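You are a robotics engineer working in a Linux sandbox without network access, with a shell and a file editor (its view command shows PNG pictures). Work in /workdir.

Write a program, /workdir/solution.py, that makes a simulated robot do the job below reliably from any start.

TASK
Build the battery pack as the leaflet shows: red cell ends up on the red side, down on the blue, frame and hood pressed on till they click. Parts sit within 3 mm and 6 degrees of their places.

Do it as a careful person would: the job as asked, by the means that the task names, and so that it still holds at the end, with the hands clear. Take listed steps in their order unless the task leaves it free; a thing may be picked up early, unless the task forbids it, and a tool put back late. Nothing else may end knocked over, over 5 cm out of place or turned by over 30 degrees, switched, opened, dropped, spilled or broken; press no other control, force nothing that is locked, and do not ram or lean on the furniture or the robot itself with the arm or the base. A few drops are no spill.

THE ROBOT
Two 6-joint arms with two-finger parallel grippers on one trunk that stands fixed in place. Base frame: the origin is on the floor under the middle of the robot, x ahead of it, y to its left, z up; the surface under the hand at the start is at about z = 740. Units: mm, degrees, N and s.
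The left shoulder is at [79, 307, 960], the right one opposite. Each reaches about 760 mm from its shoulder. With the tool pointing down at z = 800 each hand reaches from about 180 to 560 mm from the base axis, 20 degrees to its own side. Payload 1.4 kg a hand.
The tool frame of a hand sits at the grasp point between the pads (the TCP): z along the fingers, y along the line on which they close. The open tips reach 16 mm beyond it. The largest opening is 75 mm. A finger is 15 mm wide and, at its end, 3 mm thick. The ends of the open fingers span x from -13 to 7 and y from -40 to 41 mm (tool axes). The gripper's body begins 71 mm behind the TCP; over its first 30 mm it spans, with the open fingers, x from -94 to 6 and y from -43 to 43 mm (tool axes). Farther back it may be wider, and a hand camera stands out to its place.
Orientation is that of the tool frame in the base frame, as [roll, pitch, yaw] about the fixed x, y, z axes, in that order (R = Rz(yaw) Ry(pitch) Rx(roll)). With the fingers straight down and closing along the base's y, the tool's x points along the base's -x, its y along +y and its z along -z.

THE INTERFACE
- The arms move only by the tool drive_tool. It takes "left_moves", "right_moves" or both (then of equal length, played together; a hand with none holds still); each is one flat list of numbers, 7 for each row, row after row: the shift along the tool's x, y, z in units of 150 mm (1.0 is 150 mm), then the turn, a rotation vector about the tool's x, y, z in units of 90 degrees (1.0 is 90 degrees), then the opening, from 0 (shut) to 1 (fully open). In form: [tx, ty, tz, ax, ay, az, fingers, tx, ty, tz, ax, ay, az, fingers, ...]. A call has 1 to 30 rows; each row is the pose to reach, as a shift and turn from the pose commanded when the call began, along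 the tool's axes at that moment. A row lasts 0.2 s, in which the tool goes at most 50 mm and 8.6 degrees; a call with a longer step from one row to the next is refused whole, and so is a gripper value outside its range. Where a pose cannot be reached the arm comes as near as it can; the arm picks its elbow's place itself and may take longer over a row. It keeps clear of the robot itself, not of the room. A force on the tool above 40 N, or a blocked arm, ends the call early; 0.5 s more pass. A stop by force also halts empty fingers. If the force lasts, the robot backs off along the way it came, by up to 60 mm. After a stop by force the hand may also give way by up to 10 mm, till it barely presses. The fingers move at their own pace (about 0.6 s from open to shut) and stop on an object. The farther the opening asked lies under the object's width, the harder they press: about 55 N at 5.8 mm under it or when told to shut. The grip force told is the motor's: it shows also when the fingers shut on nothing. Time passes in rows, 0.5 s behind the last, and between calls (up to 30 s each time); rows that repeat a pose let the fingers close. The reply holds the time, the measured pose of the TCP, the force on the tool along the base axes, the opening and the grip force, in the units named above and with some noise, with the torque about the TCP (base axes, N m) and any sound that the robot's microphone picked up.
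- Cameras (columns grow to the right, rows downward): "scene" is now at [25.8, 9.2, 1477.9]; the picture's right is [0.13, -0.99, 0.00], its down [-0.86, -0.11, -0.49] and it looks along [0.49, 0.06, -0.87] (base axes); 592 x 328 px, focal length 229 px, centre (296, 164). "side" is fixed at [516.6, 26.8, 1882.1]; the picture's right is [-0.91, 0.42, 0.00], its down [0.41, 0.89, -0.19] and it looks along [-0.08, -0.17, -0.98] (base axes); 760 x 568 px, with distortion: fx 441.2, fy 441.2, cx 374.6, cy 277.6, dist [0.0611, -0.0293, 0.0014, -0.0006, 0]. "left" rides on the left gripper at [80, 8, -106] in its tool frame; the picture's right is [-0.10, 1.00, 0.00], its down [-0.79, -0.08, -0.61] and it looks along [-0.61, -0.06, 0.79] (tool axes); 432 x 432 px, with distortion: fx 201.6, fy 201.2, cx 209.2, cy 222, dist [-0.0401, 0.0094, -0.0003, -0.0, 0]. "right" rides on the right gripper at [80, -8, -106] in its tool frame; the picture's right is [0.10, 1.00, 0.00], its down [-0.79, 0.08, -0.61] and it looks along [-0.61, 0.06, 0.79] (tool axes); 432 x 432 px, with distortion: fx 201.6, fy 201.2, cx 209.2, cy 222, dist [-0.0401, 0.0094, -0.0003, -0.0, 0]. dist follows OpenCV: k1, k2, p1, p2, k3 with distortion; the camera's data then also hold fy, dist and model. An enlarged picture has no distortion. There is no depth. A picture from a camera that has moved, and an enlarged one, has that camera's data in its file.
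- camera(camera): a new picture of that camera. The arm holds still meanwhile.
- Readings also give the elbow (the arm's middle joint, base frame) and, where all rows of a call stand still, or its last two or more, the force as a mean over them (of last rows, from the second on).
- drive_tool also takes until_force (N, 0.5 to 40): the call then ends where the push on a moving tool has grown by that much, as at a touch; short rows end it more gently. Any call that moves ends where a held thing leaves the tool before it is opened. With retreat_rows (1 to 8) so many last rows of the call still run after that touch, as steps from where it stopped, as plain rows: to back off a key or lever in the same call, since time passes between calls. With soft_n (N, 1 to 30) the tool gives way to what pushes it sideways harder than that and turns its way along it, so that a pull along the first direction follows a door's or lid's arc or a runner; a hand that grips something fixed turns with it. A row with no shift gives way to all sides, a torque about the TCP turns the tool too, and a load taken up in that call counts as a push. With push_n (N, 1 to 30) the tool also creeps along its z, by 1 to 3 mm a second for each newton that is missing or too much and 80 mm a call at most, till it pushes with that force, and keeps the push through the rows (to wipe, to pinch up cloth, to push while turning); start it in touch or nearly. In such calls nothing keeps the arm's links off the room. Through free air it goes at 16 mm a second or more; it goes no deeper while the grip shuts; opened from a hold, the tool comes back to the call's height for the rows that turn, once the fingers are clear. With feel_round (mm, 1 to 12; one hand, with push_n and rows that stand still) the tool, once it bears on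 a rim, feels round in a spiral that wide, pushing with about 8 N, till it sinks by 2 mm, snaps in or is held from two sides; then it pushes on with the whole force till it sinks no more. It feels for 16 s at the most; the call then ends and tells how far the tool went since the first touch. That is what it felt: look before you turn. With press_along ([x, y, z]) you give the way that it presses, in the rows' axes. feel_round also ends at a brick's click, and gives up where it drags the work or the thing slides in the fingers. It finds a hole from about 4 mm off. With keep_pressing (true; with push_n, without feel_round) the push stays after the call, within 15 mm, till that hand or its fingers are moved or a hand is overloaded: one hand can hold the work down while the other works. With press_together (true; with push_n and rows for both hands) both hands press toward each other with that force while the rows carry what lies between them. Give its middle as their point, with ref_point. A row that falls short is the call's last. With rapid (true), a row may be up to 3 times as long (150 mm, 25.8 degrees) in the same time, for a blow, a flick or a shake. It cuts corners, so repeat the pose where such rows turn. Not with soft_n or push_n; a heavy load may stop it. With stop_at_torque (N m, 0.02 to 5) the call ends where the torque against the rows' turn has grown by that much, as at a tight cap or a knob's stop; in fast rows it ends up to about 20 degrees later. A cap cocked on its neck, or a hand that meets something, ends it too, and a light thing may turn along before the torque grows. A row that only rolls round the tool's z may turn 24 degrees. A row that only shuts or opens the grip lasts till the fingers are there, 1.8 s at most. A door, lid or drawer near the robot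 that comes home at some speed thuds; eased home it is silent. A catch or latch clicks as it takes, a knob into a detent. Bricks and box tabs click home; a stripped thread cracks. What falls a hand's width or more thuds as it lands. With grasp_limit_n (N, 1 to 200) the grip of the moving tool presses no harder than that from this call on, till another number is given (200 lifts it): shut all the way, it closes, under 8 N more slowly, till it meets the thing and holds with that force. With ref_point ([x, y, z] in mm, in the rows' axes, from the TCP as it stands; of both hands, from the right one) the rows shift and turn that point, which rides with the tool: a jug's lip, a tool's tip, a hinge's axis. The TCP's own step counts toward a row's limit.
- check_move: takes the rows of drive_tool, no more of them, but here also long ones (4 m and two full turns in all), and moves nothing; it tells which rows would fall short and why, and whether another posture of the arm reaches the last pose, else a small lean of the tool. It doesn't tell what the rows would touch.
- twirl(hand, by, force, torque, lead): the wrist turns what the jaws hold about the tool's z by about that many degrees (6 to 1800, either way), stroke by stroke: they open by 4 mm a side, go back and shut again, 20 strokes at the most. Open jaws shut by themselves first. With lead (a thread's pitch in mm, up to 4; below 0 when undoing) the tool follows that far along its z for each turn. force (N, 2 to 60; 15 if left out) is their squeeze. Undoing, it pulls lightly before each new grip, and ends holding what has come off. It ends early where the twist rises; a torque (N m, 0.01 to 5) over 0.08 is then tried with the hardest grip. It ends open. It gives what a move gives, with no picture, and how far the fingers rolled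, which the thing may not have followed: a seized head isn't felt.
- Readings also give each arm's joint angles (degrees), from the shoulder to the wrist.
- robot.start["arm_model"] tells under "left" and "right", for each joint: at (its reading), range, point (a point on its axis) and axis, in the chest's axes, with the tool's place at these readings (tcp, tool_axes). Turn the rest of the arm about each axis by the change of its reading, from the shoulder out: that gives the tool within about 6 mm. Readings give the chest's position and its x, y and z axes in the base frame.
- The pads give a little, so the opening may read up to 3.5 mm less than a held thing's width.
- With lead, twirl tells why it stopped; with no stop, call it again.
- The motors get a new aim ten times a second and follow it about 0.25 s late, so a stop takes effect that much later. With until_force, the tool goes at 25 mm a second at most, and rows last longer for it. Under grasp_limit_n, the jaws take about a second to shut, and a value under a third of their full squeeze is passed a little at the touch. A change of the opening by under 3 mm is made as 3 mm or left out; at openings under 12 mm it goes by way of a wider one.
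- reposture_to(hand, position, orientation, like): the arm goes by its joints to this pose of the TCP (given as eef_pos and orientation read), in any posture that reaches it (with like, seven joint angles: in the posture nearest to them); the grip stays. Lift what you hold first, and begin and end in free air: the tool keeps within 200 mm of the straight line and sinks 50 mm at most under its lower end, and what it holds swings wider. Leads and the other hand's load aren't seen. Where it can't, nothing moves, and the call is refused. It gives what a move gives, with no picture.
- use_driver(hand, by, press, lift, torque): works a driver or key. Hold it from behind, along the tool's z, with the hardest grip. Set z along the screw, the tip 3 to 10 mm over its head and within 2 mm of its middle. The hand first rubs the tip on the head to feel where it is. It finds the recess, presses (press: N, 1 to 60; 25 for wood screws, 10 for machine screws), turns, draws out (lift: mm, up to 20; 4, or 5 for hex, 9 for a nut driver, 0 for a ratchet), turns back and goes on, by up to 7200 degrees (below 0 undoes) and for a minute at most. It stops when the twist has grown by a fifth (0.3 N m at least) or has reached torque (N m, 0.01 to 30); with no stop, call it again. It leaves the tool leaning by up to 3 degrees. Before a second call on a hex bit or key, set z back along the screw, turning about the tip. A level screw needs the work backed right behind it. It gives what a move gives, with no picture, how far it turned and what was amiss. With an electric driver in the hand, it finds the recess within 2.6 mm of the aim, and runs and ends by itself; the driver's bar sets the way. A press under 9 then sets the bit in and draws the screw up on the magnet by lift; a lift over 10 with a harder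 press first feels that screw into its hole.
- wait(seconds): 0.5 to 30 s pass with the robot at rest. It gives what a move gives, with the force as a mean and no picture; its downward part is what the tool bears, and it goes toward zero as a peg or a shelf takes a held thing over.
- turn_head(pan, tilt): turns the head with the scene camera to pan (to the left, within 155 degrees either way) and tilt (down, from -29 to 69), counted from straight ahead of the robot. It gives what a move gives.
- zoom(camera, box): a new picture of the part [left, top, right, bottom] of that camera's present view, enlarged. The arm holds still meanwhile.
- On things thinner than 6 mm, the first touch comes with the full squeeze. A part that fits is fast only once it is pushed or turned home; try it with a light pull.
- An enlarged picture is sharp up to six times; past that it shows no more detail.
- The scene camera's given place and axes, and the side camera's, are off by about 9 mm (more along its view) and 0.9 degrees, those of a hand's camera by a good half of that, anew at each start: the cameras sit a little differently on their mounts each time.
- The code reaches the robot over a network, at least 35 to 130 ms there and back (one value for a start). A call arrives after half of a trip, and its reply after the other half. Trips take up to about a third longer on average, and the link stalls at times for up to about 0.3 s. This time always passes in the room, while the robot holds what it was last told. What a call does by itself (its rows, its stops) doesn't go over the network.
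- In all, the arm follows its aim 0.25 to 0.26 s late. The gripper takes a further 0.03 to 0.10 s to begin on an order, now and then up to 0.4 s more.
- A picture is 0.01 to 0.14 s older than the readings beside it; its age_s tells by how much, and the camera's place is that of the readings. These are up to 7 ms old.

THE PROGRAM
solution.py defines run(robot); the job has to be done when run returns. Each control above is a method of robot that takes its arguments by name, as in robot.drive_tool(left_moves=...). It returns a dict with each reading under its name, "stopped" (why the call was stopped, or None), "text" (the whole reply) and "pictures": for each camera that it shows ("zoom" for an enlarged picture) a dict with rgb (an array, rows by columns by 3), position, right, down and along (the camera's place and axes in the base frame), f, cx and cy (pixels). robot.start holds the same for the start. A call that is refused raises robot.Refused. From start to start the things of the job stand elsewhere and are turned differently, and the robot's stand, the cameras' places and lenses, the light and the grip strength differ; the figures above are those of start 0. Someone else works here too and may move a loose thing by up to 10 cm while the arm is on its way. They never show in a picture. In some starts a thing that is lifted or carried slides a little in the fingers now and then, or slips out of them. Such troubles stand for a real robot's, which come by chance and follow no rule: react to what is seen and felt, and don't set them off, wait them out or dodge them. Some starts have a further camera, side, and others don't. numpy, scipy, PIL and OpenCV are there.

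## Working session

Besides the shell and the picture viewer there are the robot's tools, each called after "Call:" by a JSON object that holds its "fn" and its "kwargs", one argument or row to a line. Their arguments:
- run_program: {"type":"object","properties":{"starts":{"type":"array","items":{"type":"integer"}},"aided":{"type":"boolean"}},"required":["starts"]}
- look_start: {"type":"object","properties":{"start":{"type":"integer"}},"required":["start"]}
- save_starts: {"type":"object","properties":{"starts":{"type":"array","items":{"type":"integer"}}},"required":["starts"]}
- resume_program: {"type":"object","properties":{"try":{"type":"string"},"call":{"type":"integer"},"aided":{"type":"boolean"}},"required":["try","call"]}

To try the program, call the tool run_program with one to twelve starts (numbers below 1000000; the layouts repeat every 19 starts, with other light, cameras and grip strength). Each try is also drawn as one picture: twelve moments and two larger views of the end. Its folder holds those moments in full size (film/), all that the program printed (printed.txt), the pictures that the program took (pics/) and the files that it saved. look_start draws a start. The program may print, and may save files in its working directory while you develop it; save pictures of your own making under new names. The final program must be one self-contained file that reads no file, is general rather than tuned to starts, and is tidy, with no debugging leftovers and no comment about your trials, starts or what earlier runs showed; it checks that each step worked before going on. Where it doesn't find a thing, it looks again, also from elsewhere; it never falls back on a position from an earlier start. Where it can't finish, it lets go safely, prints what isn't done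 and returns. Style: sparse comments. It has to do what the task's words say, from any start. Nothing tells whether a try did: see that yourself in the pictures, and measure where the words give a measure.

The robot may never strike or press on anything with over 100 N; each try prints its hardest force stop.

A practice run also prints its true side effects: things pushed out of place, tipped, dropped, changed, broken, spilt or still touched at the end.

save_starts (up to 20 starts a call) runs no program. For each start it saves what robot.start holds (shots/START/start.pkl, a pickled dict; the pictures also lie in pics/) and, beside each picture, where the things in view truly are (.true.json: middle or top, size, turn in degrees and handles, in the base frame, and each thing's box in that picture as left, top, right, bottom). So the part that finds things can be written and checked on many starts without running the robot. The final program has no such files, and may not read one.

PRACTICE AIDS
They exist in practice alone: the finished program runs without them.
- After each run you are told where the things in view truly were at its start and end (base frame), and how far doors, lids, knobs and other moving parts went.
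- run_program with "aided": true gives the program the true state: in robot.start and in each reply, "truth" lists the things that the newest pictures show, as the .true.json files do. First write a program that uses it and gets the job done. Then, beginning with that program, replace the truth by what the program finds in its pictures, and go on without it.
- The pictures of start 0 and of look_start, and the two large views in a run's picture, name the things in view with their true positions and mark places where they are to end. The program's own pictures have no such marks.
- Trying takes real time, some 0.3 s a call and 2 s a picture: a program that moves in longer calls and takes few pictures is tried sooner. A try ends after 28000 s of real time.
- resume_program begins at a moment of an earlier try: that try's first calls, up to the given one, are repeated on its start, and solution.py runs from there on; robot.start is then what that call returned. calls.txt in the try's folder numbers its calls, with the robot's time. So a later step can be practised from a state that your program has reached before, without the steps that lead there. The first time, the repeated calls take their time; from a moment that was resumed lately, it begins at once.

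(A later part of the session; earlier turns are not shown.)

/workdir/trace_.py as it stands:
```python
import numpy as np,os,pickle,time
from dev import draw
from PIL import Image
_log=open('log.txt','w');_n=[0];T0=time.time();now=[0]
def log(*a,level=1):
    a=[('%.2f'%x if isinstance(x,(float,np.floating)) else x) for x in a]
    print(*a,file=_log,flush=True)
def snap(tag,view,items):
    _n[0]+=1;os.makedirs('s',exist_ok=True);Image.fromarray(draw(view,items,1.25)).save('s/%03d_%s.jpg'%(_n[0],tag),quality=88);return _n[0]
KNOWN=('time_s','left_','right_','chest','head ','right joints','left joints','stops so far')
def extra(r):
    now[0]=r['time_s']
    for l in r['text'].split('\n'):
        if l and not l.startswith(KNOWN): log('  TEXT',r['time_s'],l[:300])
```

```bash
cd /workdir; cat job.py
```

```text
from eyes import *  #dev

WITHIN = dict(plus=1.1, minus=1.1, frame=.9, red=.7, blue=.7, board=.9, hood=.8)
# Where the fingertips press on a part: height over its underside, and their opening.
PRESSES = dict(plus=(70, 6), minus=(70, 6), frame=(12, 23), red=(8, 70), blue=(8, 70), board=(18.8, 3), hood=(83, 60))
SNAPPING = ('frame', 'hood')
PATIENCE = 14


class Job(Workplace):
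    def __init__(self, robot):
        super().__init__(robot)
        self.seating, self.heard = None, 0

    def servo(self, arm, goal, point, look, within, height, turn, tries=4):
        """Look and correct till the tool's point stands within so many mm of its place in goal()."""
        for attempt in range(tries + 1):
            look()
            error = apply(goal(), point()) - apply(arm.tcp, point())
            twisted = norm(untwist(inv(arm.tcp) @ goal())[3:])
            log('   servo', error, twisted)  #dev
            if norm(error[:2]) < within * (1 + .1 * attempt) and abs(error[2]) < 1.3 * height and twisted < 1.7 * turn:
                return
            if attempt < tries:
                arm.nudge(goal(), point(), height, turn)

    def check_hold(self, arm):
        if not any(self.observe(arm, [arm.held], doubt)[0] for doubt in (6, 16)):
            raise Trouble('the %s does not sit in the fingers' % NAMES[arm.held.kind])

    def take(self, thing, hop):
        arm = hop.arm
        log('TAKE', thing.kind, arm.name, 'final' if hop.final else 'stage', 'q', ik(arm.side, hop.source @ hop.grip)[0], 'cost', hop.cost, now)  #dev
        turn = inv(thing.T) @ hop.source

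        def goal(up):
            return shift(0, 0, up) @ thing.T @ turn @ hop.grip

        def look(doubt=3):
            if not (self.observe(arm, [thing], doubt)[0] or doubt < 9 and self.observe(arm, [thing], 9)[0]):
                raise Trouble('the %s is not where it was' % NAMES[thing.kind])
        self.travel(arm, goal(LIFT), hop.gap)
        look(18)
        arm.glide(goal(22))
        self.servo(arm, lambda: goal(22), lambda: PAD[1], look, 2 if hop.width < 60 else 1, 3, 1.5)
        arm.glide(goal(0), 4)
        self.servo(arm, lambda: goal(0), lambda: PAD[1], look, 1.4, .7 if thing.kind == 'frame' else 1.3, 1.2)
        arm.set_fingers(0)
        log('  gripped', arm.width, hop.width)  #dev
        if abs(arm.width - hop.width + 1) > min(4, hop.width * .45):
            arm.set_fingers(hop.gap)
            raise Trouble('the fingers missed the %s' % NAMES[thing.kind])
        thing.T = thing.T @ turn
        arm.held, arm.hold, arm.gripped = thing, inv(thing.T) @ arm.tcp, arm.width
        self.forget(HOLD, (2, 2, 2, 2, 3, 2))
        arm.glide(shift(0, 0, LIFT) @ arm.tcp, 6, free=False)
        self.check_hold(arm)

    def drag(self, thing, arm, T, pad, move):
        log('DRAG', arm.name, ik(arm.side, T)[0], move, now)  #dev
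        T, lookout = inv(thing.T) @ T, self.overlook(arm, thing.centre)
        if lookout is not None:
            self.travel(arm, lookout)
            if not self.observe(arm, [thing], 18)[0]:
                raise Trouble('the %s is not where it was' % NAMES[thing.kind])
        self.travel(arm, shift(0, 0, LIFT) @ thing.T @ T, 75)
        arm.glide(shift(0, 0, 10) @ thing.T @ T, 6)
        arm.glide(thing.T @ T, 3, free=False)
        arm.haul(pad, move, 5)
        arm.glide(shift(0, 0, LIFT + 20) @ arm.tcp, 5, free=False)
        thing.T = shift(*move * .9) @ thing.T
        self.survey()

    def watch(self, arm, height):
        """Bring the arm to where its camera sees the top of the pack; gives the arm, or None."""
        T = self.beside(arm, self.vantage, apply(self.base.T, (0, 0, height)))
        if T is None:
            return None
        if norm(T[:3, 3] - arm.tcp[:3, 3]) > 40:
            self.move(arm, T, 75)
            log('WATCH', inv(self.base.T) @ arm.tcp @ arm.mount[:, 3], arm.q)  #dev
        return arm if self.observe(arm, [self.base], 14)[0] else None

    def look_at_pack(self, arm, watcher, doubt=3):
        base, held = self.observe(arm, [self.base, arm.held], doubt) if arm.held.kind != 'hood' else (False, False)
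        if not held:
            self.check_hold(arm)
        if not (watcher and all(self.observe(watcher, [self.base, arm.held], doubt)) or base):
            if doubt > 14:
                raise Trouble('the base is not seen')
            self.look_at_pack(arm, watcher, 20)

    def let_go(self, arm, gap):
        arm.held = None
        arm.set_fingers(arm.width + gap)
        arm.glide(shift(0, 0, 30) @ arm.tcp, 5, free=False)

    def set_down(self, arm, target, gap):
        thing = arm.held
        self.travel(arm, shift(0, 0, LIFT) @ target @ arm.hold)
        self.observe(arm, [thing], 8)
        arm.glide(shift(0, 0, 8) @ target @ arm.hold)
        arm.glide(shift(0, 0, -3) @ target @ arm.hold, 2, free=False)
        arm.push(1, inv(arm.hold)[:3, 3])
        self.carry_on()
        log('  down', untwist(inv(target) @ thing.T))  #dev
        thing.T = shift(*(thing.T - target)[:2, 3], 0) @ target
        self.let_go(arm, gap)
        self.observe(arm, [thing], 10)

    def insert(self, thing, hop, seat):
        arm, (hover, mouth, release) = hop.arm, HEIGHTS[thing.kind]
        within_pack = inv(self.base.T) @ hop.target
        cell = thing.kind in CELLS
        aside = np.array([np.sign(seat[0, 3]) * 2.5 * cell, 0])

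        def goal(z, off):
            return self.base.T @ shift(*off, z - release) @ within_pack @ arm.hold

        def point():
            return inv(arm.hold)[:3, 3]

        def height():
            return apply(inv(self.base.T) @ arm.tcp, point())[2]

        def poised(off):
            return shift(*arm.downhill(point())[0] * -np.clip(height() - mouth, 2.5, 4.5)) @ goal(mouth, off)

        def look(doubt=3):
            self.look_at_pack(arm, watcher, doubt)

        def is_in():
            look()
            log('  inserted', untwist(inv(self.base.T @ within_pack) @ thing.T), arm.force)  #dev
            astray = norm((inv(self.base.T @ within_pack) @ thing.T)[:2, 3])
            return height() < release + min((mouth - release) * .55, 8) and astray < 3.5
        log('INSERT', thing.kind, 'q', ik(arm.side, goal(mouth, aside))[0], now)  #dev
        self.travel(arm, goal(hover, aside))
        self.seating, self.heard = thing, self.clicks()
        watcher = None if cell else self.watch(self.other(arm), mouth)
        look(14)
        last = goal(release, (0, 0))[None]
        if arm.reach(last)[1][0] < 2 or self.clearance(arm, last, np.array([arm.width + 4]), thing, False)[0] < -2.5:
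            raise Trouble('the %s has shifted too far in the fingers' % NAMES[thing.kind])
        for z in (hover - 3, mouth + 11) if hover - mouth > 20 else ():
            arm.glide(goal(z, aside), 5, free=z > mouth + 11)
            self.servo(arm, lambda: goal(z, aside), point, look, 1.8, 2.5, .8, 0 if cell and z < hover - 3 else 3)
        for off in ((0, 0), (0, 0), (.7, 0), (-.7, 0), (0, .7), (0, -.7)):
            arm.glide(poised(off), 3)
            self.servo(arm, lambda: poised(off), point, look, WITHIN[thing.kind], 1.2, .6, 7)
            arm.sink(point(), height() - mouth + 3)
            log('  sunk', height() - mouth)  #dev
            if mouth - release > 10:
                arm.glide(goal(release, off), 3, free=False)
            for force in (1, 2.5):
                if height() > release + 2:
                    arm.push(force, point())
            if is_in():
                self.let_go(arm, 8)
                self.loose.remove(thing)
                return self.settle(watcher or arm)
            arm.glide(goal(mouth + 7, off), 4, free=False)
            look()
        raise Trouble('the %s does not go in' % NAMES[thing.kind])

    def misfit(self, arm, thing, seat):
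        """Pose of a part against its seat, or None if it is not seen there."""
        thing.T, most = self.base.T @ seat, HEIGHTS[thing.kind][1] - seat[2, 3] + 2
        view = arm.look(self.frame_points([self.base, thing], 8))
        self.placed.append(thing)
        self.locate(arm, view, self.base, 5)
        self.placed.remove(thing)
        seen, quality, _ = self.find(arm, view, thing, 2.5, [[shift(0, 0, z) @ thing.T for z in np.arange(0, most, 2.5)]])
        n = snap('seated', view, [(thing.shape, seen, self.occluders(arm, view, thing))])  #dev
        error = untwist(inv(thing.T) @ view.cam @ seen)
        log('  seated', n, thing.kind, quality, error)  #dev
        return error if quality > .35 else None

    def press(self, thing, proud, forces, eye):
        """Press on a part with the fingertips, with these forces in turn till it clicks; gives the arm that did it."""
        top, width = PRESSES[thing.kind]
        yaw = np.arctan2(self.base.T[1, 0], self.base.T[0, 0]) / DEG
        swings = range(-60, 61, 10) if thing.kind in CELLS else (0,) if thing.kind in ('red', 'blue') else (-10, 0, 10)
        cost, arm, T = self.fingertips(thing, apply(thing.T, (0, 0, top + proud)), yaw + np.array(swings), width)
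        if np.isinf(cost):
            raise Trouble('no hand reaches the %s to press it' % NAMES[thing.kind])
        T = inv(self.base.T) @ T

        def goal(up):
            return self.base.T @ shift(0, 0, up) @ T

        def look(doubt=3):
            self.observe(arm, [self.base], doubt)
        log('PRESS', thing.kind, arm.name, ik(arm.side, goal(0))[0], now)  #dev
        thing.T = shift(0, 0, proud) @ thing.T
        (self.travel if arm is eye else self.move)(arm, goal(25), width)
        look(8)
        arm.glide(goal(6), 4)
        self.servo(arm, lambda: goal(6), lambda: PAD[1], look, 2, 2.5, 1.5, 3)
        arm.glide(goal(0), 3, free=False)
        for force in forces:
            if self.clicks() == self.heard:
                try:
                    arm.push(force, PAD[1])
                except Trouble:
                    break
        arm.glide(goal(25), 5, free=False)
        return arm

    def clicks(self):
        return sum(arm.clicks for arm in self.arms)

    def settle(self, eye):
        """Press the part that was let go over the pack home where it needs that, and see that it sits."""
        thing, seat = self.seating, self.todo[0][1]
        for attempt in range(4):
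            error = self.misfit(eye, thing, seat)
            if error is None:
                break
            if abs(error[2]) < 1.8 and (thing.kind not in SNAPPING or self.clicks() > self.heard):
                if thing.kind in CELLS or thing.kind == 'frame':
                    self.base.shape = self.base.shape.joined(thing.shape, seat[:3, 3])
                else:
                    self.placed.append(thing)
                self.seating = None
                self.todo.pop(0)
                return
            self.placed.append(thing)
            forces = (3,) if thing.kind not in SNAPPING else (2, 16, 24, 29) if attempt == 0 else (2, 26, 31, 35)
            arm = self.press(thing, max(error[2], 0), forces, eye)
            if thing.kind in CELLS:
                eye = arm
            elif arm is eye:
                self.watch(eye, HEIGHTS[thing.kind][1])
            self.placed.remove(thing)
        raise Trouble('the %s does not sit in its place' % NAMES[thing.kind])

    def choose(self, kind, seat):
        things = [t for t in self.loose if t.kind == kind]
        if not things:
            raise Trouble('the %s is not seen' % NAMES[kind])
        for depth in (0, 2):
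            hops = [(t, self.plan(t, seat, depth)) for t in things]
            hops = [(t, hop) for t, hop in hops if hop]
            if hops:
                return min(hops, key=lambda c: c[1].cost + 1.5 * c[1].arm.parked)
        return things[0], None

    def step(self):
        """One carry or drag toward the next seat."""
        kind, seat = self.todo[0]
        thing, hop = self.choose(kind, seat)
        if not hop:
            haul = kind == 'hood' and self.haul(thing, seat)
            if not haul:
                raise Trouble('no grip reaches the %s' % NAMES[kind])
            return self.drag(thing, *haul)
        self.take(thing, hop)
        if hop.final:
            self.insert(thing, hop, seat)
        else:
            self.set_down(hop.arm, hop.target, hop.gap - hop.width)

    def withdraw(self):
        """Lift the hands clear, put down what they hold, and park them."""
        for arm in self.arms:
            if arm.held and arm.width < .5 * arm.gripped:
                self.loose.remove(arm.held)
                arm.held = None
            if self.base and not arm.parked and arm.tcp[2, 3] < TABLE + 190:
                arm.glide(shift(0, 0, 35) @ arm.tcp, 5, free=False)
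            if arm.unsure and self.base:
                arm.jump(arm.q)
        for arm in sorted(self.arms, key=lambda each: not each.held):
            if arm.held:
                self.seating = None
                self.set_down(arm, self.way_down(arm), 14)
            self.park(arm)

    def regroup(self):
        """From any state: hands out of the way, and a fresh look at everything."""
        if self.seating and self.seating not in self.placed and not any(arm.held for arm in self.arms):
            self.placed.append(self.seating)
        self.withdraw()
        self.survey()
        if not self.base:
            raise Trouble('the base is not seen')
        for arm in self.arms:
            if not arm.calibrated:
                self.calibrate(arm)
        if self.seating:
            thing = self.seating
            eye = self.watch(self.arms[int(self.base.T[1, 3] < 0)], HEIGHTS[thing.kind][1])
            self.placed.remove(thing)
            if eye and sum(t.kind == thing.kind for t in self.loose) < sum(kind == thing.kind for kind, _ in self.todo):
                self.settle(eye)
            self.seating = None

    def build(self):
        skipped, self.todo = self.todo[:SKIP], self.todo[SKIP:]  #dev
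        if FROM:  #dev
            S = Survey(View(stitch(*pickle.load(open('/workdir/runs/%s/survey0.pkl' % FROM, 'rb')))))  #dev
            self.base, self.walls, self.bench = S.find_base(), S.walls, cv2.convexHull(S.xy[S.bench].astype(np.float32))  #dev
        for kind, seat in skipped:  #dev
            if kind in CELLS or kind == 'frame': self.base.shape = self.base.shape.joined(SHAPES[kind], seat[:3, 3])  #dev
            else: self.placed.append(Thing(kind, self.base.T @ seat))  #dev
        lost, moves = True, 0
        while self.todo and moves < PATIENCE:
            left = len(self.todo)
            if left <= STOP: break  #dev
            try:
                if lost:
                    self.regroup()
                lost = False
                if len(self.todo) == left:
                    self.step()
            except Trouble as trouble:
                print('Setback:', trouble)
                log('TROUBLE', trouble, now)  #dev
                lost = True
            moves = moves + 1 if len(self.todo) == left else 0
        try:
            self.withdraw()
        except Trouble as trouble:
            print('Setback:', trouble)
        log('END', len(self.todo), now, time.time() - T0)  #dev
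        print('Not done: ' + ', '.join(NAMES[kind] for kind, _ in self.todo) if self.todo else 'The pack is built.')


def run(robot):
    Job(robot).build()
```

```bash
cd /workdir; cat kin.py arm.py
```

```text
"""Builds the battery pack: cells, frame, bus bars, board and hood, each guided home by a hand camera."""
import re

import cv2
import numpy as np
from scipy.spatial.transform import Rotation

DEG = np.pi / 180
TABLE = 740.
JOINT_LOW = np.array([-140, -88, 2, -88, -80, -118])
JOINT_HIGH = np.array([140, 118, 175, 88, 80, 118])
STIFFNESS = np.array([80, 80, 80, 10, 10, 10]) * 1000 * DEG ** 2  # N mm for a degree squared
WRIST = np.array([44, 0, 166.3])


def rx(a):
    c, s = np.cos(a * DEG), np.sin(a * DEG)
    return np.array([[1, 0, 0], [0, c, -s], [0, s, c]])


def ry(a):
    c, s = np.cos(a * DEG), np.sin(a * DEG)
    return np.array([[c, 0, s], [0, 1, 0], [-s, 0, c]])


def rz(a):
    c, s = np.cos(a * DEG), np.sin(a * DEG)
    return np.array([[c, -s, 0], [s, c, 0], [0, 0, 1]])


def pose(R=None, p=(0, 0, 0)):
    T = np.eye(4)
    if R is not None:
        T[:3, :3] = R
    T[:3, 3] = p
    return T


def shift(x, y, z):
    return pose(None, (x, y, z))


def inv(T):
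    return pose(T[:3, :3].T, -T[:3, :3].T @ T[:3, 3])


def twist(v):
    return pose(Rotation.from_rotvec(np.array(v[3:], float), degrees=True).as_matrix(), v[:3])


def untwist(T):
    return np.r_[T[:3, 3], Rotation.from_matrix(T[:3, :3]).as_rotvec(degrees=True)]


def apply(T, P):
    return np.asarray(P, float) @ T[:3, :3].T + T[:3, 3]


def norm(v):
    return np.linalg.norm(v, axis=-1)


def lean(T):
    return np.arccos(np.clip(T[2, 2], -1, 1)) / DEG


def grid(xs, ys, zs):
    return np.array(np.meshgrid(xs, ys, zs, indexing='ij'), float).reshape(3, -1).T


def tool(azimuth, tilt, roll=0):
    """Fingers down, then tilted outward toward the azimuth."""
    return rz(azimuth) @ ry(180 - tilt) @ rz(roll)


def fk(side, q):
    R = rz(q[0])
    p = np.array([60, 300 * side, 960.]) + R @ (20, 0, 0)
    for angle, link in zip(q[1:4], ((0, 0, 264), (-60, 0, 245), (0, 0, 74))):
        R = R @ ry(angle)
        p = p + R @ link
    R = R @ rx(q[4]) @ rz(q[5])
    return pose(R, p + R @ WRIST)


def ik(side, T):
    """Joint angles for one pose or many, and how much room (about mm) they leave to the arm's limits."""
    R = T[..., :3, :3]
    x, y, z = np.moveaxis(T[..., :3, 3] - R @ WRIST - (60, 300 * side, 960), -1, 0)
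    azimuth = np.arctan2(y, x)
    c, s = np.cos(azimuth)[..., None], np.sin(azimuth)[..., None]
    ahead, left = c * R[..., 0, :] + s * R[..., 1, :], c * R[..., 1, :] - s * R[..., 0, :]
    pitch = np.arctan2(ahead[..., 2], R[..., 2, 2]) % (2 * np.pi)
    r, z = np.hypot(x, y) - 20 - 74 * np.sin(pitch), z - 74 * np.cos(pitch)
    upper, fore, span = 264, 252.24, np.hypot(r, z)
    bend = np.arccos(np.clip((span ** 2 - upper ** 2 - fore ** 2) / (2 * upper * fore), -1, 1))
    shoulder = np.arctan2(r, z) - np.arctan2(fore * np.sin(bend), upper + fore * np.cos(bend))
    elbow = bend + 13.76 * DEG
    q = np.stack([azimuth, shoulder, elbow, pitch - shoulder - elbow, -np.arcsin(np.clip(left[..., 2], -1, 1)),
                  np.arctan2(left[..., 0], left[..., 1])], -1) / DEG
    return q, np.minimum(upper + fore - span, 2 * np.minimum(q - JOINT_LOW, JOINT_HIGH - q).min(-1))


def forearm(side, q):
    """Points along the forearm, for one posture or many."""
    azimuth, shoulder, elbow = np.moveaxis(q[..., :3, None] * DEG, -2, 0)
    part = 252.24 * np.array([0, .33, .67, 1])
    r = 20 + 264 * np.sin(shoulder) + part * np.sin(shoulder + elbow - 13.76 * DEG)
    z = 960 + 264 * np.cos(shoulder) + part * np.cos(shoulder + elbow - 13.76 * DEG)
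    return np.stack([60 + r * np.cos(azimuth), 300 * side + r * np.sin(azimuth), z], -1)


def jacobian(side, q, point=(0, 0, 0)):
    """Shift (mm) of a point of the tool and its turn (degrees), in base axes, for each degree of each joint."""
    T = fk(side, q) @ shift(*point)
    local = np.array([untwist(inv(T) @ fk(side, q + step) @ shift(*point)) for step in np.eye(6) * .01]).T * 100
    return np.r_[T[:3, :3] @ local[:3], T[:3, :3] @ local[3:]]
from plan import *  #dev
from trace_ import *  #dev

PLAY = np.array([.3, .5, .5, .6, .35, .3])  # degrees by which a joint trails its command
WEIGHTS = dict(plus=.68, minus=.68, frame=.3, red=.3, blue=.3, board=.2, hood=1.2)


class Trouble(Exception):
    """A step went wrong and has to be begun again."""


class Arm:
    """One arm. Its true joints are the readings plus an offset that the pictures teach."""

    def __init__(self, robot, name):
        self.robot, self.name, self.side = robot, name, 1 if name == 'left' else -1
        self.offset, self.trusted, self.lead = np.zeros(6), np.zeros(6), np.array([-PLAY, PLAY])
        self.held, self.hold, self.gripped, self.clicks = None, None, 0, 0
        self.note(robot.start)
        self.aim, self.opening, self.unsure, self.seen_at = self.q, 75., True, self.q
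        if name not in robot.start.get('pictures', {}): robot.start.setdefault('pictures', {}).update(robot.camera(camera=name)['pictures'])  #dev
        self.lens = robot.start['pictures'][name]
        self.mount = inv(fk(self.side, self.q)) @ camera_pose(self.lens)
        self.hand, self.calibrated, self.parked = Hand(self.mount[:3, 3]), False, False

    def note(self, reply):
        turn = Rotation.from_euler('xyz', reply[self.name + '_orientation'], degrees=True)
        self.q = ik(self.side, pose(turn.as_matrix(), reply[self.name + '_eef_pos']))[0]
        self.width = reply[self.name + '_width']
        self.force = np.array(reply.get(self.name + '_mean force', reply[self.name + '_ft_force']))
        self.reply = reply

    @property
    def tcp(self):
        return fk(self.side, self.q + self.offset)

    def azimuth(self, point):
        return np.arctan2(point[1] - 300 * self.side, point[0] - 60) / DEG

    def reach(self, T):
        q, room = ik(self.side, T)
        read = q - self.offset
        bend = np.maximum(read[..., 2] - 13.76, 0) * DEG
        return q, np.minimum(np.minimum(room, 516 * (1 - np.cos(bend / 2)) + 3),
                             2 * np.minimum(read - JOINT_LOW, JOINT_HIGH - read).min(-1))

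    def jump(self, q):
        """Go by the joints, which also settles where the arm is commanded to be."""
        T = fk(self.side, q)
        angles = Rotation.from_matrix(T[:3, :3]).as_euler('xyz', degrees=True)
        try:
            self.note(self.robot.reposture_to(hand=self.name, position=T[:3, 3].tolist(), orientation=angles.tolist(),
                                              like=list(self.reply[self.name + '_joint angles'])))
        except self.robot.Refused as refusal:
            raise Trouble('the %s arm cannot go there: %s' % (self.name, refusal))
        self.aim, self.unsure = q, False

    def drive(self, aims, opening=None):
        """Command these joint angles, one row each."""
        self.opening = self.opening if opening is None else float(np.clip(opening, 0, 75))
        rows, last = [], self.aim
        for aim in aims:
            step = untwist(inv(fk(self.side, last)) @ fk(self.side, aim))
            rows += list(np.linspace(last, aim, 2 + int(max(norm(step[:3]) / 46, norm(step[3:]) / 8)))[1:])
            last = aim
        for part in np.array_split(rows, -(-len(rows) // 28)):
            back = inv(fk(self.side, self.aim))
            moves = [np.r_[untwist(back @ fk(self.side, aim)) / ((150,) * 3 + (90,) * 3), self.opening / 75] for aim in part]
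            self.note(self.robot.drive_tool(**{self.name + '_moves': np.concatenate(moves).tolist()}))
            self.aim, self.parked = part[-1], False
            self.clicks += bool(re.search('heard:.*(snap|click)', self.reply['text']))
            extra(self.reply)  #dev
            if self.reply['stopped']:
                self.aim, self.unsure = self.q, True
                raise Trouble('the %s arm was stopped: %s' % (self.name, self.reply['stopped']))

    def give(self, force, point, q=None):
        """How far the command must lie beyond the joints for the tool's point to push with that force."""
        return jacobian(self.side, self.q + self.offset if q is None else q, point)[:3].T @ force / STIFFNESS

    def follow(self, qs, opening=None, free=True):
        """Move through these true postures, leading each joint by its play."""
        sag = 0
        if self.held:
            sag = self.give((0, 0, WEIGHTS[self.held.kind]), apply(inv(self.hold), self.held.middle), qs[-1])
        qs = np.array(qs) - self.offset
        still = np.abs(qs - self.q).max(0) < .05
        lead, last, aims = np.clip(self.aim - self.q - sag, *self.lead), self.q, []
        lead[2:4] = self.lead[:, 2:4].mean(0)
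        for q in qs:
            moving = (np.abs(q - last) > .004) & ~still
            lead = np.where(moving, np.where(q > last, self.lead[1], self.lead[0]), lead)
            aims.append(np.where(still, self.q, q) + lead + sag)
            last = q
        before = self.q
        self.drive(aims + aims[-1:], opening)
        lag = self.aim - self.q - sag
        if free and not self.unsure:
            for way, known in zip((-1, 1), self.lead):
                sure = (lead == known) & ~still & (np.abs(lag - known) < 1.2)
                known[sure] += ((lag - known) * np.where(np.abs(self.q - before) < .1, .7, .3))[sure]
                known[:] = way * np.clip(way * known, -.3, 1.5)
        log('    mv', self.name[0], 'dq', last - before, 'err', self.q - last, 'lag', lag, level=2)  #dev
        log('    LAG', self.side, *(self.q), *np.sign(lead - self.lead.mean(0)) * ~still, *lag, *(last - before), int(free), int(bool(self.held)))  #dev

    def glide(self, T, pace=8, **how):
        """Straight to T, gently at both ends; pace is in mm or twice degrees for a row."""
        start = self.tcp
        step = untwist(inv(start) @ T)
        t = np.linspace(0, 1, 4 + int(1.5 * max(norm(step[:3]), 2 * norm(step[3:])) / pace))[1:]
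        qs, room = ik(self.side, np.array([start @ twist(step * k) for k in t * t * (3 - 2 * t)]))
        if room.min() < -3:
            raise Trouble('a pose is out of the reach of the %s arm' % self.name)
        self.follow(qs, **how)

    def sweep(self, qs, opening=None):
        """Along a planned path, gently at both ends."""
        qs = np.r_[[self.q + self.offset], qs]
        Ts = np.array([fk(self.side, q) for q in qs])
        far = np.maximum(norm(np.diff(Ts[:, :3, 3], axis=0)), 5 * np.abs(np.diff(qs, axis=0)).max(1))
        far = np.r_[0, np.cumsum(far)]
        t = np.linspace(0, 1, 5 + int(far[-1] / (18 if self.held else 24)))[1:]
        at = far[-1] * t * t * (3 - 2 * t)
        self.follow(np.array([np.interp(at, far, joint) for joint in qs.T]).T, opening)

    def nudge(self, T, point, height, turn):
        """Bring a point of the tool to its place in T with as few joints as the leeway in height and turn allows."""
        q = self.q + self.offset
        now, goal = self.tcp @ shift(*point), T @ shift(*point)
        wanted = np.r_[goal[:3, 3] - now[:3, 3], now[:3, :3] @ untwist(inv(now) @ goal)[3:]]
        leeway = np.array([.25, .25, height, turn, turn, turn])
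        J = jacobian(self.side, q, point) / leeway[:, None]
        for joints in ([4, 5], [2, 4, 5], [1, 2, 4, 5], [1, 2, 3, 4, 5], [0, 1, 2, 4, 5], [0, 1, 2, 3, 4, 5]):
            step = np.zeros(6)
            step[joints] = np.linalg.lstsq(J[:, joints], wanted / leeway, rcond=1e-4)[0]
            if np.abs(J @ step - wanted / leeway).max() < 1:
                break
        if np.abs(step).max() > 4:
            return self.glide(T, 4)
        self.follow([q + step * k for k in (.1, .4, .8, 1)])

    def downhill(self, point):
        """Shift of a point of the tool for each mm that the shoulder alone lowers it, and the degrees that takes."""
        way = jacobian(self.side, self.q + self.offset, point)[:3, 1]
        return way / -way[2], 1 / -way[2]

    def sink(self, point, depth):
        """Lower a point with the shoulder alone, as the wrist sticks and jumps."""
        step = np.eye(6)[1] * self.downhill(point)[1] * depth
        self.follow([self.q + self.offset + step * k for k in np.linspace(0, 1, 6)[1:]], free=False)

    def push(self, force, point):
        """Press down with a point of the tool, beyond the joints' play, and ease off again."""
        per_newton = self.give((.08 * (force > 8), 0, -1), point)
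        play = np.where(per_newton > 0, self.lead[1], self.lead[0]) * np.minimum(np.abs(per_newton) / .15, 1)
        ramp = np.r_[force * np.array([.1, .3, .55, .8, 1, 1, 1, 1]), np.minimum(force, (force * .6, force * .3, 1))]
        start = apply(self.tcp, point)  #dev
        self.drive([self.q + play + per_newton * f for f in ramp])
        self.drive([self.q] * 2)
        log('    push', force, 'moved', apply(self.tcp, point) - start, 'clicks', self.clicks)  #dev

    def haul(self, point, move, force):
        """Bear on something with a point of the tool and draw it across."""
        t = np.linspace(0, 1, 6 + int(norm(move) / 7))
        qs = ik(self.side, np.array([shift(*move * k) @ self.tcp for k in t * t * (3 - 2 * t)]))[0]
        down, drawing = np.array([0, 0, -force]), .4 * force * move / norm(move)
        play = np.where(np.gradient(qs, axis=0) > 0, self.lead[1], self.lead[0])
        aims = [qs[0] + self.give(down * k, point) for k in (.3, .6, 1, 1)]
        aims += [q + lead + self.give(down + drawing, point, q) for q, lead in zip(qs, play)]
        aims += [qs[-1] + self.give(down * k, point, qs[-1]) for k in (1, .6, .3, 0)]
        self.drive(np.array(aims) - self.offset)

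    def set_fingers(self, opening):
        self.drive([self.aim] * 4, opening)

    def zoom(self, box):
        view = View(self.robot.zoom(camera=self.name, box=[float(v) for v in box])['pictures']['zoom'])
        view.cam = self.tcp @ self.mount
        return view

    def look(self, points):
        """An enlarged picture that holds these points of the room."""
        X = apply(inv(self.tcp @ self.mount), points)
        uv = X[:, :2] / np.maximum(X[:, 2:], 20) * self.lens['f'] + (self.lens['cx'], self.lens['cy'])
        size = np.array(self.lens['rgb'].shape[1::-1])
        lo, hi = np.clip(uv.min(0), 0, size), np.clip(uv.max(0), 0, size)
        side = np.clip((hi - lo).max() + 8, 76, size.min() - 60)
        corner = np.clip((lo + hi - side) / 2, 0, size - side)
        return self.zoom(np.r_[corner, corner + side])

    def find_mount(self):
        """Where the camera truly sits, from how it sees the fingers."""
        self.set_fingers(55)
        centre = np.array([self.lens['cx'], self.lens['cy']])
        view = self.zoom(np.r_[centre - (75, 55), centre + (75, 95)])
        shape, T = finger_outline(self.width), inv(self.mount)
        guess = slide(view, shape, [shift(0, 0, z) @ T for z in range(-18, 19, 3)], 70)
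        T, quality, _ = refine(view, shape, guess, (6, 6, 6, .5, .5, .5), reach=(8, 5, 3, 3), prior=T)
        log('mount', self.name, untwist(self.mount @ T), quality)  #dev
        snap('mount', view, [(shape, T)])  #dev
        if quality > .55:
            self.mount, self.calibrated = inv(T), True
            self.hand = Hand(self.mount[:3, 3])
        return self.calibrated
```

```bash
cd /workdir; cat eyes.py survey.py
```

```text
from arm import *  #dev

PARK = np.array([85, -10, 80, 75, 0, 0.])
# What the filter estimates: joint offsets, the places of the base and of a loose thing, and the seat of a part in the fingers.
JOINTS, BASE, LOOSE, HOLD = np.arange(12).reshape(2, 6), np.arange(12, 15), np.arange(15, 18), np.arange(18, 24)


class Workplace(Planner):
    """Keeps the planner's knowledge up to date from the cameras."""

    def __init__(self, robot):
        super().__init__()
        self.robot, self.arms = robot, [Arm(robot, 'left'), Arm(robot, 'right')]
        self.todo, self.pairs = list(SEATS), {}
        self.doubt = np.diag(np.r_[[1, 1.5, 1.5, 2, 2, 2] * 2, 25, 25, 2, np.zeros(9)] ** 2.)

    def other(self, arm):
        return self.arms[arm is self.arms[0]]

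    def travel(self, arm, goal, opening=None):
        self.park(self.other(arm))
        self.move(arm, goal, opening)

    def beside(self, arm, plan, *args):
        """Plan for one arm with the other one's hand in the way."""
        other = self.other(arm)
        self.hands = [] if other.parked else [Thing('hand', other.tcp, gripper_shape(other.width, True))]
        self.hands += [Thing(other.held.kind, other.tcp @ inv(other.hold))] if other.held else []
        result, self.hands = plan(arm, *args), []
        return result

    def move(self, arm, goal, opening=None):
        path = self.beside(arm, self.path, goal)
        if path is None:
            raise Trouble('there is no clear way for the %s arm' % arm.name)
        arm.sweep(path, opening)
        if arm.unsure:
            arm.jump(arm.q)

    def park(self, arm):
        if not arm.parked:
            q = PARK * (arm.side, 1, 1, 1, 1, 1)
            if self.base:
                self.move(arm, fk(arm.side, q))
            else:
                arm.jump(q)
            arm.parked = True

    def head_view(self, pan, tilt):
        self.robot.turn_head(pan=pan, tilt=tilt)
        full = self.robot.camera(camera='scene')['pictures']['scene']
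        view = View(full)
        uv = view.pixel(apply(inv(view.cam), grid((160, 870), (-660, 730), (TABLE, TABLE + 75))))
        lo, hi, size = np.maximum(uv.min(0), 0), np.minimum(uv.max(0), view.size), view.size * view.f / 800
        count = np.ceil((hi - lo - 6) / (size - 6)).astype(int)
        corners = grid(*(np.linspace(lo[i], hi[i] - size[i], count[i]) for i in (0, 1)), 0)[:, :2]
        tiles = [self.robot.zoom(camera='scene', box=np.r_[c, c + size].tolist())['pictures']['zoom'] for c in corners]
        pickle.dump((full, tiles), open('survey%d.pkl' % len(glob.glob('survey*')), 'wb'))  #dev
        return View(stitch(full, tiles))

    def survey(self):
        """Find the base and all parts that are not yet in the pack."""
        for arm, joints in zip(self.arms, JOINTS):
            self.park(arm)
            self.doubt[joints, joints] += (arm.offset - arm.trusted) ** 2
            arm.offset = arm.trusted
        kinds, best = [kind for kind, _ in self.todo], []
        for pan, tilt in ((0, 55), (20, 62), (-20, 48)):
            survey = Survey(self.head_view(pan, tilt))
            if not self.base:
                self.base = survey.find_base()
                if not self.base:
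                    continue
                self.walls = survey.walls
                self.bench = cv2.convexHull(survey.xy[survey.bench].astype(np.float32))
            back = self.base.rough @ inv(self.base.T)
            pack = [Thing(t.kind, back @ t.T, t.shape) for t in [self.base] + self.placed]
            best = max(best, survey.find_parts(kinds, pack), key=len)
            if sum(t.kind != 'holder' for t in best) == len(kinds):
                break
        self.loose = best
        if self.base:
            self.align()
        log('survey', [(t.kind, np.round(t.centre[:2]).astype(int).tolist(), int(lean(t.T))) for t in self.loose])  #dev

    def align(self):
        """Correct what the head camera saw by what the hand cameras have seen since."""
        self.pairs['base'] = (self.base.rough[:2, 3], self.base.T[:2, 3])
        head, hand = np.moveaxis(list(self.pairs.values()), 1, 0)

        def kernel(a, b):
            return 25 ** 2 + (a - head[0]) @ (b - head[0]).T * .02 ** 2
        weights = np.linalg.solve(kernel(head, head) + 9 * np.eye(len(head)), hand - head)
        for thing in self.loose + self.walls:
            if thing.rough is not None:
                thing.T = shift(*(kernel(thing.rough[None, :2, 3], head) @ weights)[0], 0) @ thing.rough

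    def occluders(self, arm, view, thing):
        eye, far = inv(view.cam), norm(thing.centre - view.cam[:3, 3]) + 80
        out = [(t.shape, eye @ t.T) for t in [self.base] + self.placed + self.loose
               if t is not thing and norm(t.centre - view.cam[:3, 3]) < far]
        return out + [(gripper_shape(each.width, each is not arm), eye @ each.tcp) for each in self.arms
                      if each is arm or not each.parked]

    @staticmethod
    def frame_points(things, margin):
        corners = np.vstack([apply(t.T, t.shape.corners() * ((.65, .7, 1) if t.kind == 'base' else 1)) for t in things])
        return (corners[:, None] + margin * np.r_[np.eye(3), -np.eye(3)]).reshape(-1, 3)

    def find(self, arm, view, thing, doubt, choices):
        """Fit a thing that lies within doubt mm of a pose in one of these lists; gives its pose in the camera's frame."""
        others, eye = self.occluders(arm, view, thing), inv(view.cam)
        middle = apply(eye, thing.centre)
        way, pixels, best = middle / norm(middle), view.f / norm(middle), (None, -1, None)
        spread = np.r_[[max(doubt, 3)] * 3, [2.5 if doubt > 5 or thing is arm.held else 1.5] * 3]
        for poses in choices:
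            poses = [eye @ T for T in poses]
            if doubt > 5:
                rolls = (0, -3, 3) if doubt > 15 else (0,)
                poses = [shift(*way * d) @ twist(np.r_[0, 0, 0, way * roll]) @ T for T in poses for roll in rolls
                         for d in np.linspace(-doubt, doubt, 5 if doubt > 15 else 3) * .7]
            T = slide(view, thing.shape, poses, doubt * pixels, others)
            fit = refine(view, thing.shape, T, spread, others, (9, 6, 4, 3) if doubt > 5 else (6, 4, 3))
            best = max(best, fit, key=lambda c: c[1])
            if best[1] > .66:
                break
        return best

    @staticmethod
    def swung(arm, thing):
        """Lists of poses to try for a thing: as it is known, then turned ever farther about the fingers or on the bench."""
        pivot = apply(arm.tcp, (0, 0, 11)) if thing is arm.held else thing.centre

        def turned(axis, angles):
            return [shift(*pivot) @ twist(np.r_[0, 0, 0, axis * a]) @ shift(*-pivot) @ thing.T for a in angles]
        choices = [[thing.T]]
        if thing.kind != 'base' and (thing.kind not in CELLS or thing is not arm.held and lean(thing.T) > 30):
            choices += [turned(thing.T[:3, 2] if thing is arm.held else np.eye(3)[2], (a, -a)) for a in (6, 12, 18, 24)]
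        if thing is arm.held:
            choices += [turned(arm.tcp[:3, 1], (a, -a)) for a in (7, 14, 22, 30)]
        return choices

    def carry_on(self):
        for arm in self.arms:
            if arm.held:
                arm.held.T = arm.tcp @ inv(arm.hold)

    def observe(self, arm, things, doubt):
        """Take a picture of these things, which lie within doubt mm of their known places; tells which were seen."""
        self.carry_on()
        view = arm.look(self.frame_points(things, max(doubt, 4)))
        self.carry_on()
        return [self.locate(arm, view, thing, doubt if thing is things[0] else min(doubt, 6)) for thing in things]

    def locate(self, arm, view, thing, doubt):
        seen, quality, information = self.find(arm, view, thing, doubt, self.swung(arm, thing)[:None if doubt > 5 else 1])
        n = snap(thing.kind, view, [(thing.shape, seen, self.occluders(arm, view, thing))])  #dev
        log('  see', n, arm.name[0], thing.kind, 'q', quality, 'moved', untwist(inv(thing.T) @ view.cam @ seen))  #dev
        rough = thing.rough
        if quality < (.33 if thing is self.base else .42) or not self.learn(arm, thing, seen, information):
            return False
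        view.cam = arm.tcp @ arm.mount
        self.carry_on()
        log('      offset', arm.offset, 'at', thing.T[:3, 3], 'left', untwist(inv(thing.T) @ view.cam @ seen), level=2)  #dev
        if thing is self.base and quality > .55:
            arm.trusted = arm.offset
        if thing is not self.base and rough is not None:
            if norm(thing.T[:2, 3] - rough[:2, 3] - self.base.T[:2, 3] + self.base.rough[:2, 3]) < 25:
                self.pairs[len(self.pairs)] = (rough[:2, 3], thing.T[:2, 3])
            thing.rough = None
        self.align()
        return True

    def forget(self, slots, spread):
        self.doubt[slots], self.doubt[:, slots] = 0, 0
        self.doubt[slots, slots] = np.square(spread)

    def learn(self, arm, thing, seen, information):
        """Kalman step from the pose of a thing in the arm's camera."""
        holder = next((each for each in self.arms if each.held is thing), None)
        self.forget(LOOSE, (50, 50, 30))
        for each, joints in zip(self.arms, JOINTS):
            moved, each.seen_at = np.abs(each.q - each.seen_at), each.q
            self.doubt[joints, joints] += .03 ** 2
            if moved.max() > .03:
                self.doubt[joints, joints] += (.05 + np.minimum(moved, .5) * (.3, .1, .1, .15, .2, .2)) ** 2
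                self.doubt[joints, joints] += min(.006 * norm(moved), .5) ** 2
                self.doubt[HOLD, HOLD] += np.square([.3, .15, .3, .5, .8, .5]) * bool(each.held)

        def tcp(each, x):
            return fk(each.side, each.q + each.offset + x[JOINTS[self.arms.index(each)]])

        def slid(T, x):
            return pose(rz(x[2]), T[:3, 3] + (x[0], x[1], 0)) @ pose(T[:3, :3])

        def hold(x):
            return holder.hold @ shift(0, 0, 11) @ twist(x[HOLD]) @ shift(0, 0, -11)

        def miss(x):
            place = tcp(holder, x) @ inv(hold(x)) if holder else slid(thing.T, x[BASE if thing is self.base else LOOSE])
            return untwist(inv(place) @ tcp(arm, x) @ arm.mount @ seen)
        error = miss(np.zeros(24))
        J = np.array([miss(step) - error for step in np.eye(24) * .01]).T * 100
        ray = np.r_[inv(seen)[:3, 3] - thing.middle, 0, 0, 0]
        noise = np.linalg.inv(information) + np.diag([.15, .15, .15, .2, .2, .2]) ** 2 + np.outer(ray, ray) * .005 ** 2
        S = np.linalg.inv(J @ self.doubt @ J.T + noise)
        if holder is arm and error @ S @ error > 25:
            log('  SLIP', error @ S @ error)  #dev
            self.forget(HOLD, (8, 2, 8, 8, 15, 8))
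            S = np.linalg.inv(J @ self.doubt @ J.T + noise)
        if error @ S @ error > 60:
            log('  GATE', error @ S @ error)  #dev
            return False
        gain = self.doubt @ J.T @ S
        x, keep = -gain @ error, np.eye(24) - gain @ J
        self.doubt = keep @ self.doubt @ keep.T + gain @ noise @ gain.T
        if thing is not self.base and not holder:
            thing.T = slid(thing.T, x[LOOSE])
        if holder:
            holder.hold = hold(x)
        for each, joints in zip(self.arms, JOINTS):
            each.offset = each.offset + x[joints]
        before, self.base.T = self.base.T, slid(self.base.T, x[BASE])
        for part in self.placed:
            part.T = self.base.T @ inv(before) @ part.T
        return True

    def calibrate(self, arm):
        """Find the camera's mount from the fingers, then the joint offsets from views of the base."""
        for x, y, z in ((290, 310, 190), (270, 200, 200), (300, 380, 210)):
            if not arm.calibrated:
                self.travel(arm, pose(tool(0, -12), (x, y * arm.side, TABLE + z)), 55)
                arm.find_mount()
        seen = 0
        for how in ((0, 15, 0), (-25, 30, 25), (25, 30, -25), (0, 35, 0), (10, 5, 0)):
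            T = self.overlook(arm, self.base.centre, *how)
            if seen < 3 and T is not None:
                self.travel(arm, T)
                seen += self.observe(arm, [self.base], 20 if seen else 45)[0]
        if not arm.calibrated or not seen:
            raise Trouble('the %s camera does not see its fingers and the base' % arm.name)
from parts import *  #dev


def stitch(full, tiles):
    """One large picture from enlarged parts of the head camera's view."""
    f = tiles[0]['f']
    k = f / full['f']
    size = tuple(np.round(np.array(full['rgb'].shape[1::-1]) * k).astype(int))
    coarse = cv2.resize(full['rgb'], size, interpolation=cv2.INTER_LINEAR).astype(np.float32)
    out, cx, cy = coarse.copy(), full['cx'] * k, full['cy'] * k
    for tile in tiles:
        s = f / tile['f']
        M = np.array([[s, 0, cx - tile['cx'] * s], [0, s, cy - tile['cy'] * s]])
        part = cv2.warpAffine(tile['rgb'].astype(np.float32), M, size, borderValue=(-1e4,) * 3)
        ok = part[..., 0] >= 0
        out[ok] = part[ok] * np.median((coarse[ok] + 1) / (part[ok] + 1), axis=0)
    return dict(full, rgb=np.clip(out, 0, 255).astype(np.uint8), f=f, cx=cx, cy=cy)


def spread_out(spots, yaws, rest):
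    poses = np.tile([pose(rz(a), (0, 0, TABLE)) @ rest for a in yaws], (len(spots), 1, 1, 1))
    poses[..., :2, 3] += np.asarray(spots)[:, None]
    return poses.reshape(-1, 4, 4)


def loose(T, along, yaw, firm=.3, tilt=.3):
    """Spread of a pose that may slide and turn on the bench, in the thing's own axes."""
    up = np.abs(T[2, :3]) > .7
    return np.r_[np.where(up, firm, along), np.where(up, yaw, tilt)]


class Survey:
    """What one picture shows on the bench."""
    STEP = 4.
    # kind, way of resting, colour, height of that colour, size, turns to try, least score
    SOUGHT = [('holder', UPRIGHT, 'yellow', 22, 90, range(0, 180, 4), .55),
              ('frame', UPRIGHT, 'white', 12, 60, range(0, 180, 4), .5),
              ('board', UPRIGHT, 'green', 3, 50, range(0, 360, 6), .45),
              ('red', UPRIGHT, 'red', 8, 50, range(0, 360, 4), .55),
              ('blue', UPRIGHT, 'blue', 8, 50, range(0, 360, 4), .55),
              ('hood', HOOD_LYING, 'clear', 32, 70, range(0, 360, 10), .5),
              ('hood', UPRIGHT, 'clear', 42, 70, range(0, 180, 10), .5),
              ('plus', UPRIGHT, 'green', 30, 20, [0], .55),
              ('minus', UPRIGHT, 'green', 45, 20, [0], .5),
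              ('plus', CELL_LYING, 'green', 12, 30, range(0, 360, 10), .7)]

    def __init__(self, view):
        self.view, self.eye = view, inv(view.cam)
        xs, ys = np.arange(130, 900, self.STEP), np.arange(-800, 820, self.STEP)
        self.xy = grid(xs, ys, 0)[:, :2].reshape(len(xs), -1, 2)
        middle = (np.abs(self.xy - (400, 0)) < (170, 400)).all(2) & (self.plan(view.level, 0) > 0)
        self.maps = view.colours(np.median(self.plan(view.img, 0)[middle], axis=0))
        bare = cv2.morphologyEx((self.plan(self.maps['bench'], 0) > .5).astype(np.uint8), cv2.MORPH_OPEN, np.ones((5, 5)))
        label = cv2.connectedComponents(bare, connectivity=4)[1]
        self.bare = label == np.bincount(label[label > 0]).argmax()
        self.walls = self.find_leaflet() + self.find_bins()
        hull = cv2.convexHull(cv2.findNonZero(self.bare.astype(np.uint8)))
        self.bench = cv2.fillConvexPoly(np.zeros_like(bare), hull, 1) > 0
        for wall in self.walls:
            self.bench &= ~self.covered(wall, 0)

    def plan(self, img, z):
        """The picture as a plan of the level z over the bench."""
        uv = self.view.pixel(apply(self.eye, np.dstack([self.xy, np.full(self.xy.shape[:2], TABLE + z)])))
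        return (self.view.sample(img, uv).T * self.view.inside(uv, 0).T).T

    def covered(self, thing, z):
        X = np.c_[self.xy.reshape(-1, 2), np.full(self.xy[..., 0].size, TABLE + z)]
        eye = self.view.cam[:3, 3]
        beyond = eye + (X - eye) * (eye[2] - TABLE + 9) / (eye[2] - TABLE - z)
        back = inv(thing.T)
        return thing.shape.hides(apply(back, eye), apply(back, beyond), 2).reshape(self.xy.shape[:2])

    def blobs(self, colour, least):
        mask = cv2.morphologyEx((self.plan(self.maps[colour], 0) > .4).astype(np.uint8), cv2.MORPH_CLOSE, np.ones((3, 3)))
        n, label, stats, _ = cv2.connectedComponentsWithStats(mask)
        return [self.xy[label == i] for i in range(1, n) if stats[i, 4] * self.STEP ** 2 > least]

    def find_leaflet(self):
        found = [b for b in self.blobs('white', 7000) if b[:, 0].max() > 880 and abs(b[:, 1].mean()) < 450]
        if not found:
            return []
        blob = max(found, key=len)
        foot = np.array([(blob[blob[:, 1] == y, 0].min(), y) for y in np.unique(blob[:, 1])])
        slope, x0 = max(((s, x - s * y) for s in np.arange(-.3, .3, .01) for x, y in foot[::6]),
                        key=lambda line: (np.abs(foot[:, 0] - line[0] * foot[:, 1] - line[1]) < 5).sum())
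        ys = foot[np.abs(foot[:, 0] - slope * foot[:, 1] - x0) < 7, 1]
        middle, half = (ys.min() + ys.max()) / 2, max(np.ptp(ys) / 2, 420 - np.ptp(ys) / 2) + 4
        s = Shape()
        s.box(0, 200, -half, half, -10, 300, '')
        return [Thing('wall', pose(rz(-np.arctan(slope) / DEG) @ ry(24), (x0 + slope * middle, middle, TABLE)), s)]

    def find_bins(self):
        walls = []
        for side in (-1, 1):
            found = [b for b in self.blobs('blue', 4000) if side * b[:, 1].mean() > 250]
            if found:
                blob = np.vstack(found)
                x, y = np.percentile(blob[:, 0], .5) - 4, side * (np.percentile(side * blob[:, 1], 1) - 4)
                s = Shape()
                for back, top in ((0, 85), (20, 175), (120, 240)):
                    s.box(0, 500, side * back, side * 350, 0, top, '')
                walls.append(Thing('wall', shift(x, y, TABLE), s))
        return walls

    def search(self, kind, rest, colour, height, size, yaws, least, taken, count):
        """The best places for one way that a part can rest, each with its score."""
        shape, k = SHAPES[kind], int(size / self.STEP) | 1
        level = self.plan(self.maps[colour], height)
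        dense = cv2.blur(level, (k, k)) * self.bench * (cv2.blur(level, (31, 31)) < (.4 if kind in CELLS else 2))
        for other in taken:
            dense = dense * ~self.covered(other, height)
        peak = (dense > .08) & (dense > (.35 if kind in CELLS else .75) * cv2.dilate(dense, np.ones((k, k))))
        spots = self.xy[peak][np.argsort(-dense[peak])[:1500]]
        if not len(spots):
            return []
        poses, found = spread_out(spots, yaws, rest), []
        score = painted(self.view, self.maps, shape, self.eye @ poses)
        spots, turn = np.repeat(spots, len(yaws), 0), np.arange(len(score)) % len(yaws)
        while len(found) < count and score.max() > least:
            near = norm(spots - spots[score.argmax()]) < size * .7
            sectors = [turn // 3 == j for j in range(len(yaws) // 3)] if kind == 'hood' else [True]
            found.append(max((self.fit(kind, poses[np.where(near & sector, score, -1).argmax()]) for sector in sectors),
                             key=lambda c: c[0]))
            score[near] = -1
        return found

    def fit(self, kind, rest):
        shape, T = SHAPES[kind], self.eye @ rest
        T = slide(self.view, shape, [T], 14 if kind == 'hood' else 6)
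        ray = apply(self.view.cam, T[:3, 3]) - self.view.cam[:3, 3]
        T = self.eye @ pose(rest[:3, :3], self.view.cam[:3, 3] + ray * (rest[2, 3] - self.view.cam[2, 3]) / ray[2])
        T, quality, _ = refine(self.view, shape, T, loose(rest, 6, 6), reach=(6, 4, 3))
        thing = Thing(kind, self.view.cam @ T)
        thing.note = (quality, painted(self.view, self.maps, shape, T[None])[0])  #dev
        score = quality + min(1, painted(self.view, self.maps, shape, T[None])[0])
        return score * (quality > (.45 if kind in CELLS else .25)), thing

    def find_base(self):
        found = self.search('base', UPRIGHT, 'black', 44, 60, range(-180, 180, 6), .6, [], 1)
        return found[0][1] if found and found[0][0] > 1 else None

    def find_parts(self, kinds, taken):
        """The holder and the listed parts, as far as they are seen outside the things already taken."""
        wanted, found, candidates = list(kinds) + ['holder'], [], []
        for kind, *how in self.SOUGHT:
            if kind in wanted or kind in CELLS and set(CELLS) & set(wanted):
                candidates += self.search(kind, *how, taken, 12 if kind in CELLS else 1)
        self.all = candidates  #dev
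        for score, thing in sorted(candidates, key=lambda c: (c[1].kind in CELLS and lean(c[1].T) > 45, -c[0])):
            rivals = [t for t in found if t.kind != 'holder' and thing.kind != 'holder']
            least = 1.1 if thing.kind not in CELLS else 1.45 if lean(thing.T) > 45 else 1.2
            if score < least or any(self.overlap(thing, rival) for rival in rivals):
                continue
            if thing.kind == 'plus' and lean(thing.T) > 45 and 'minus' in wanted:
                thing = Thing('minus', thing.T @ pose(rx(180), (0, 0, 70)))
            if thing.kind in wanted:
                wanted.remove(thing.kind)
                found.append(thing)
        for holder in (t for t in found if t.kind == 'holder'):
            for cell in found:
                if cell.kind in CELLS and holder.shape.distance(apply(inv(holder.T), cell.T[:3, 3])) < 2:
                    ray = self.view.cam[:3, 3] - cell.T[:3, 3]
                    cell.T = cell.rough = shift(*ray * 4 / ray[2]) @ cell.T
        return found

    def overlap(self, thing, other):
        back, eye = inv(other.T), self.view.cam[:3, 3]
        return other.shape.hides(apply(back, eye), apply(back, [eye + (thing.centre - eye) * 1.2]), 0)[0]
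```

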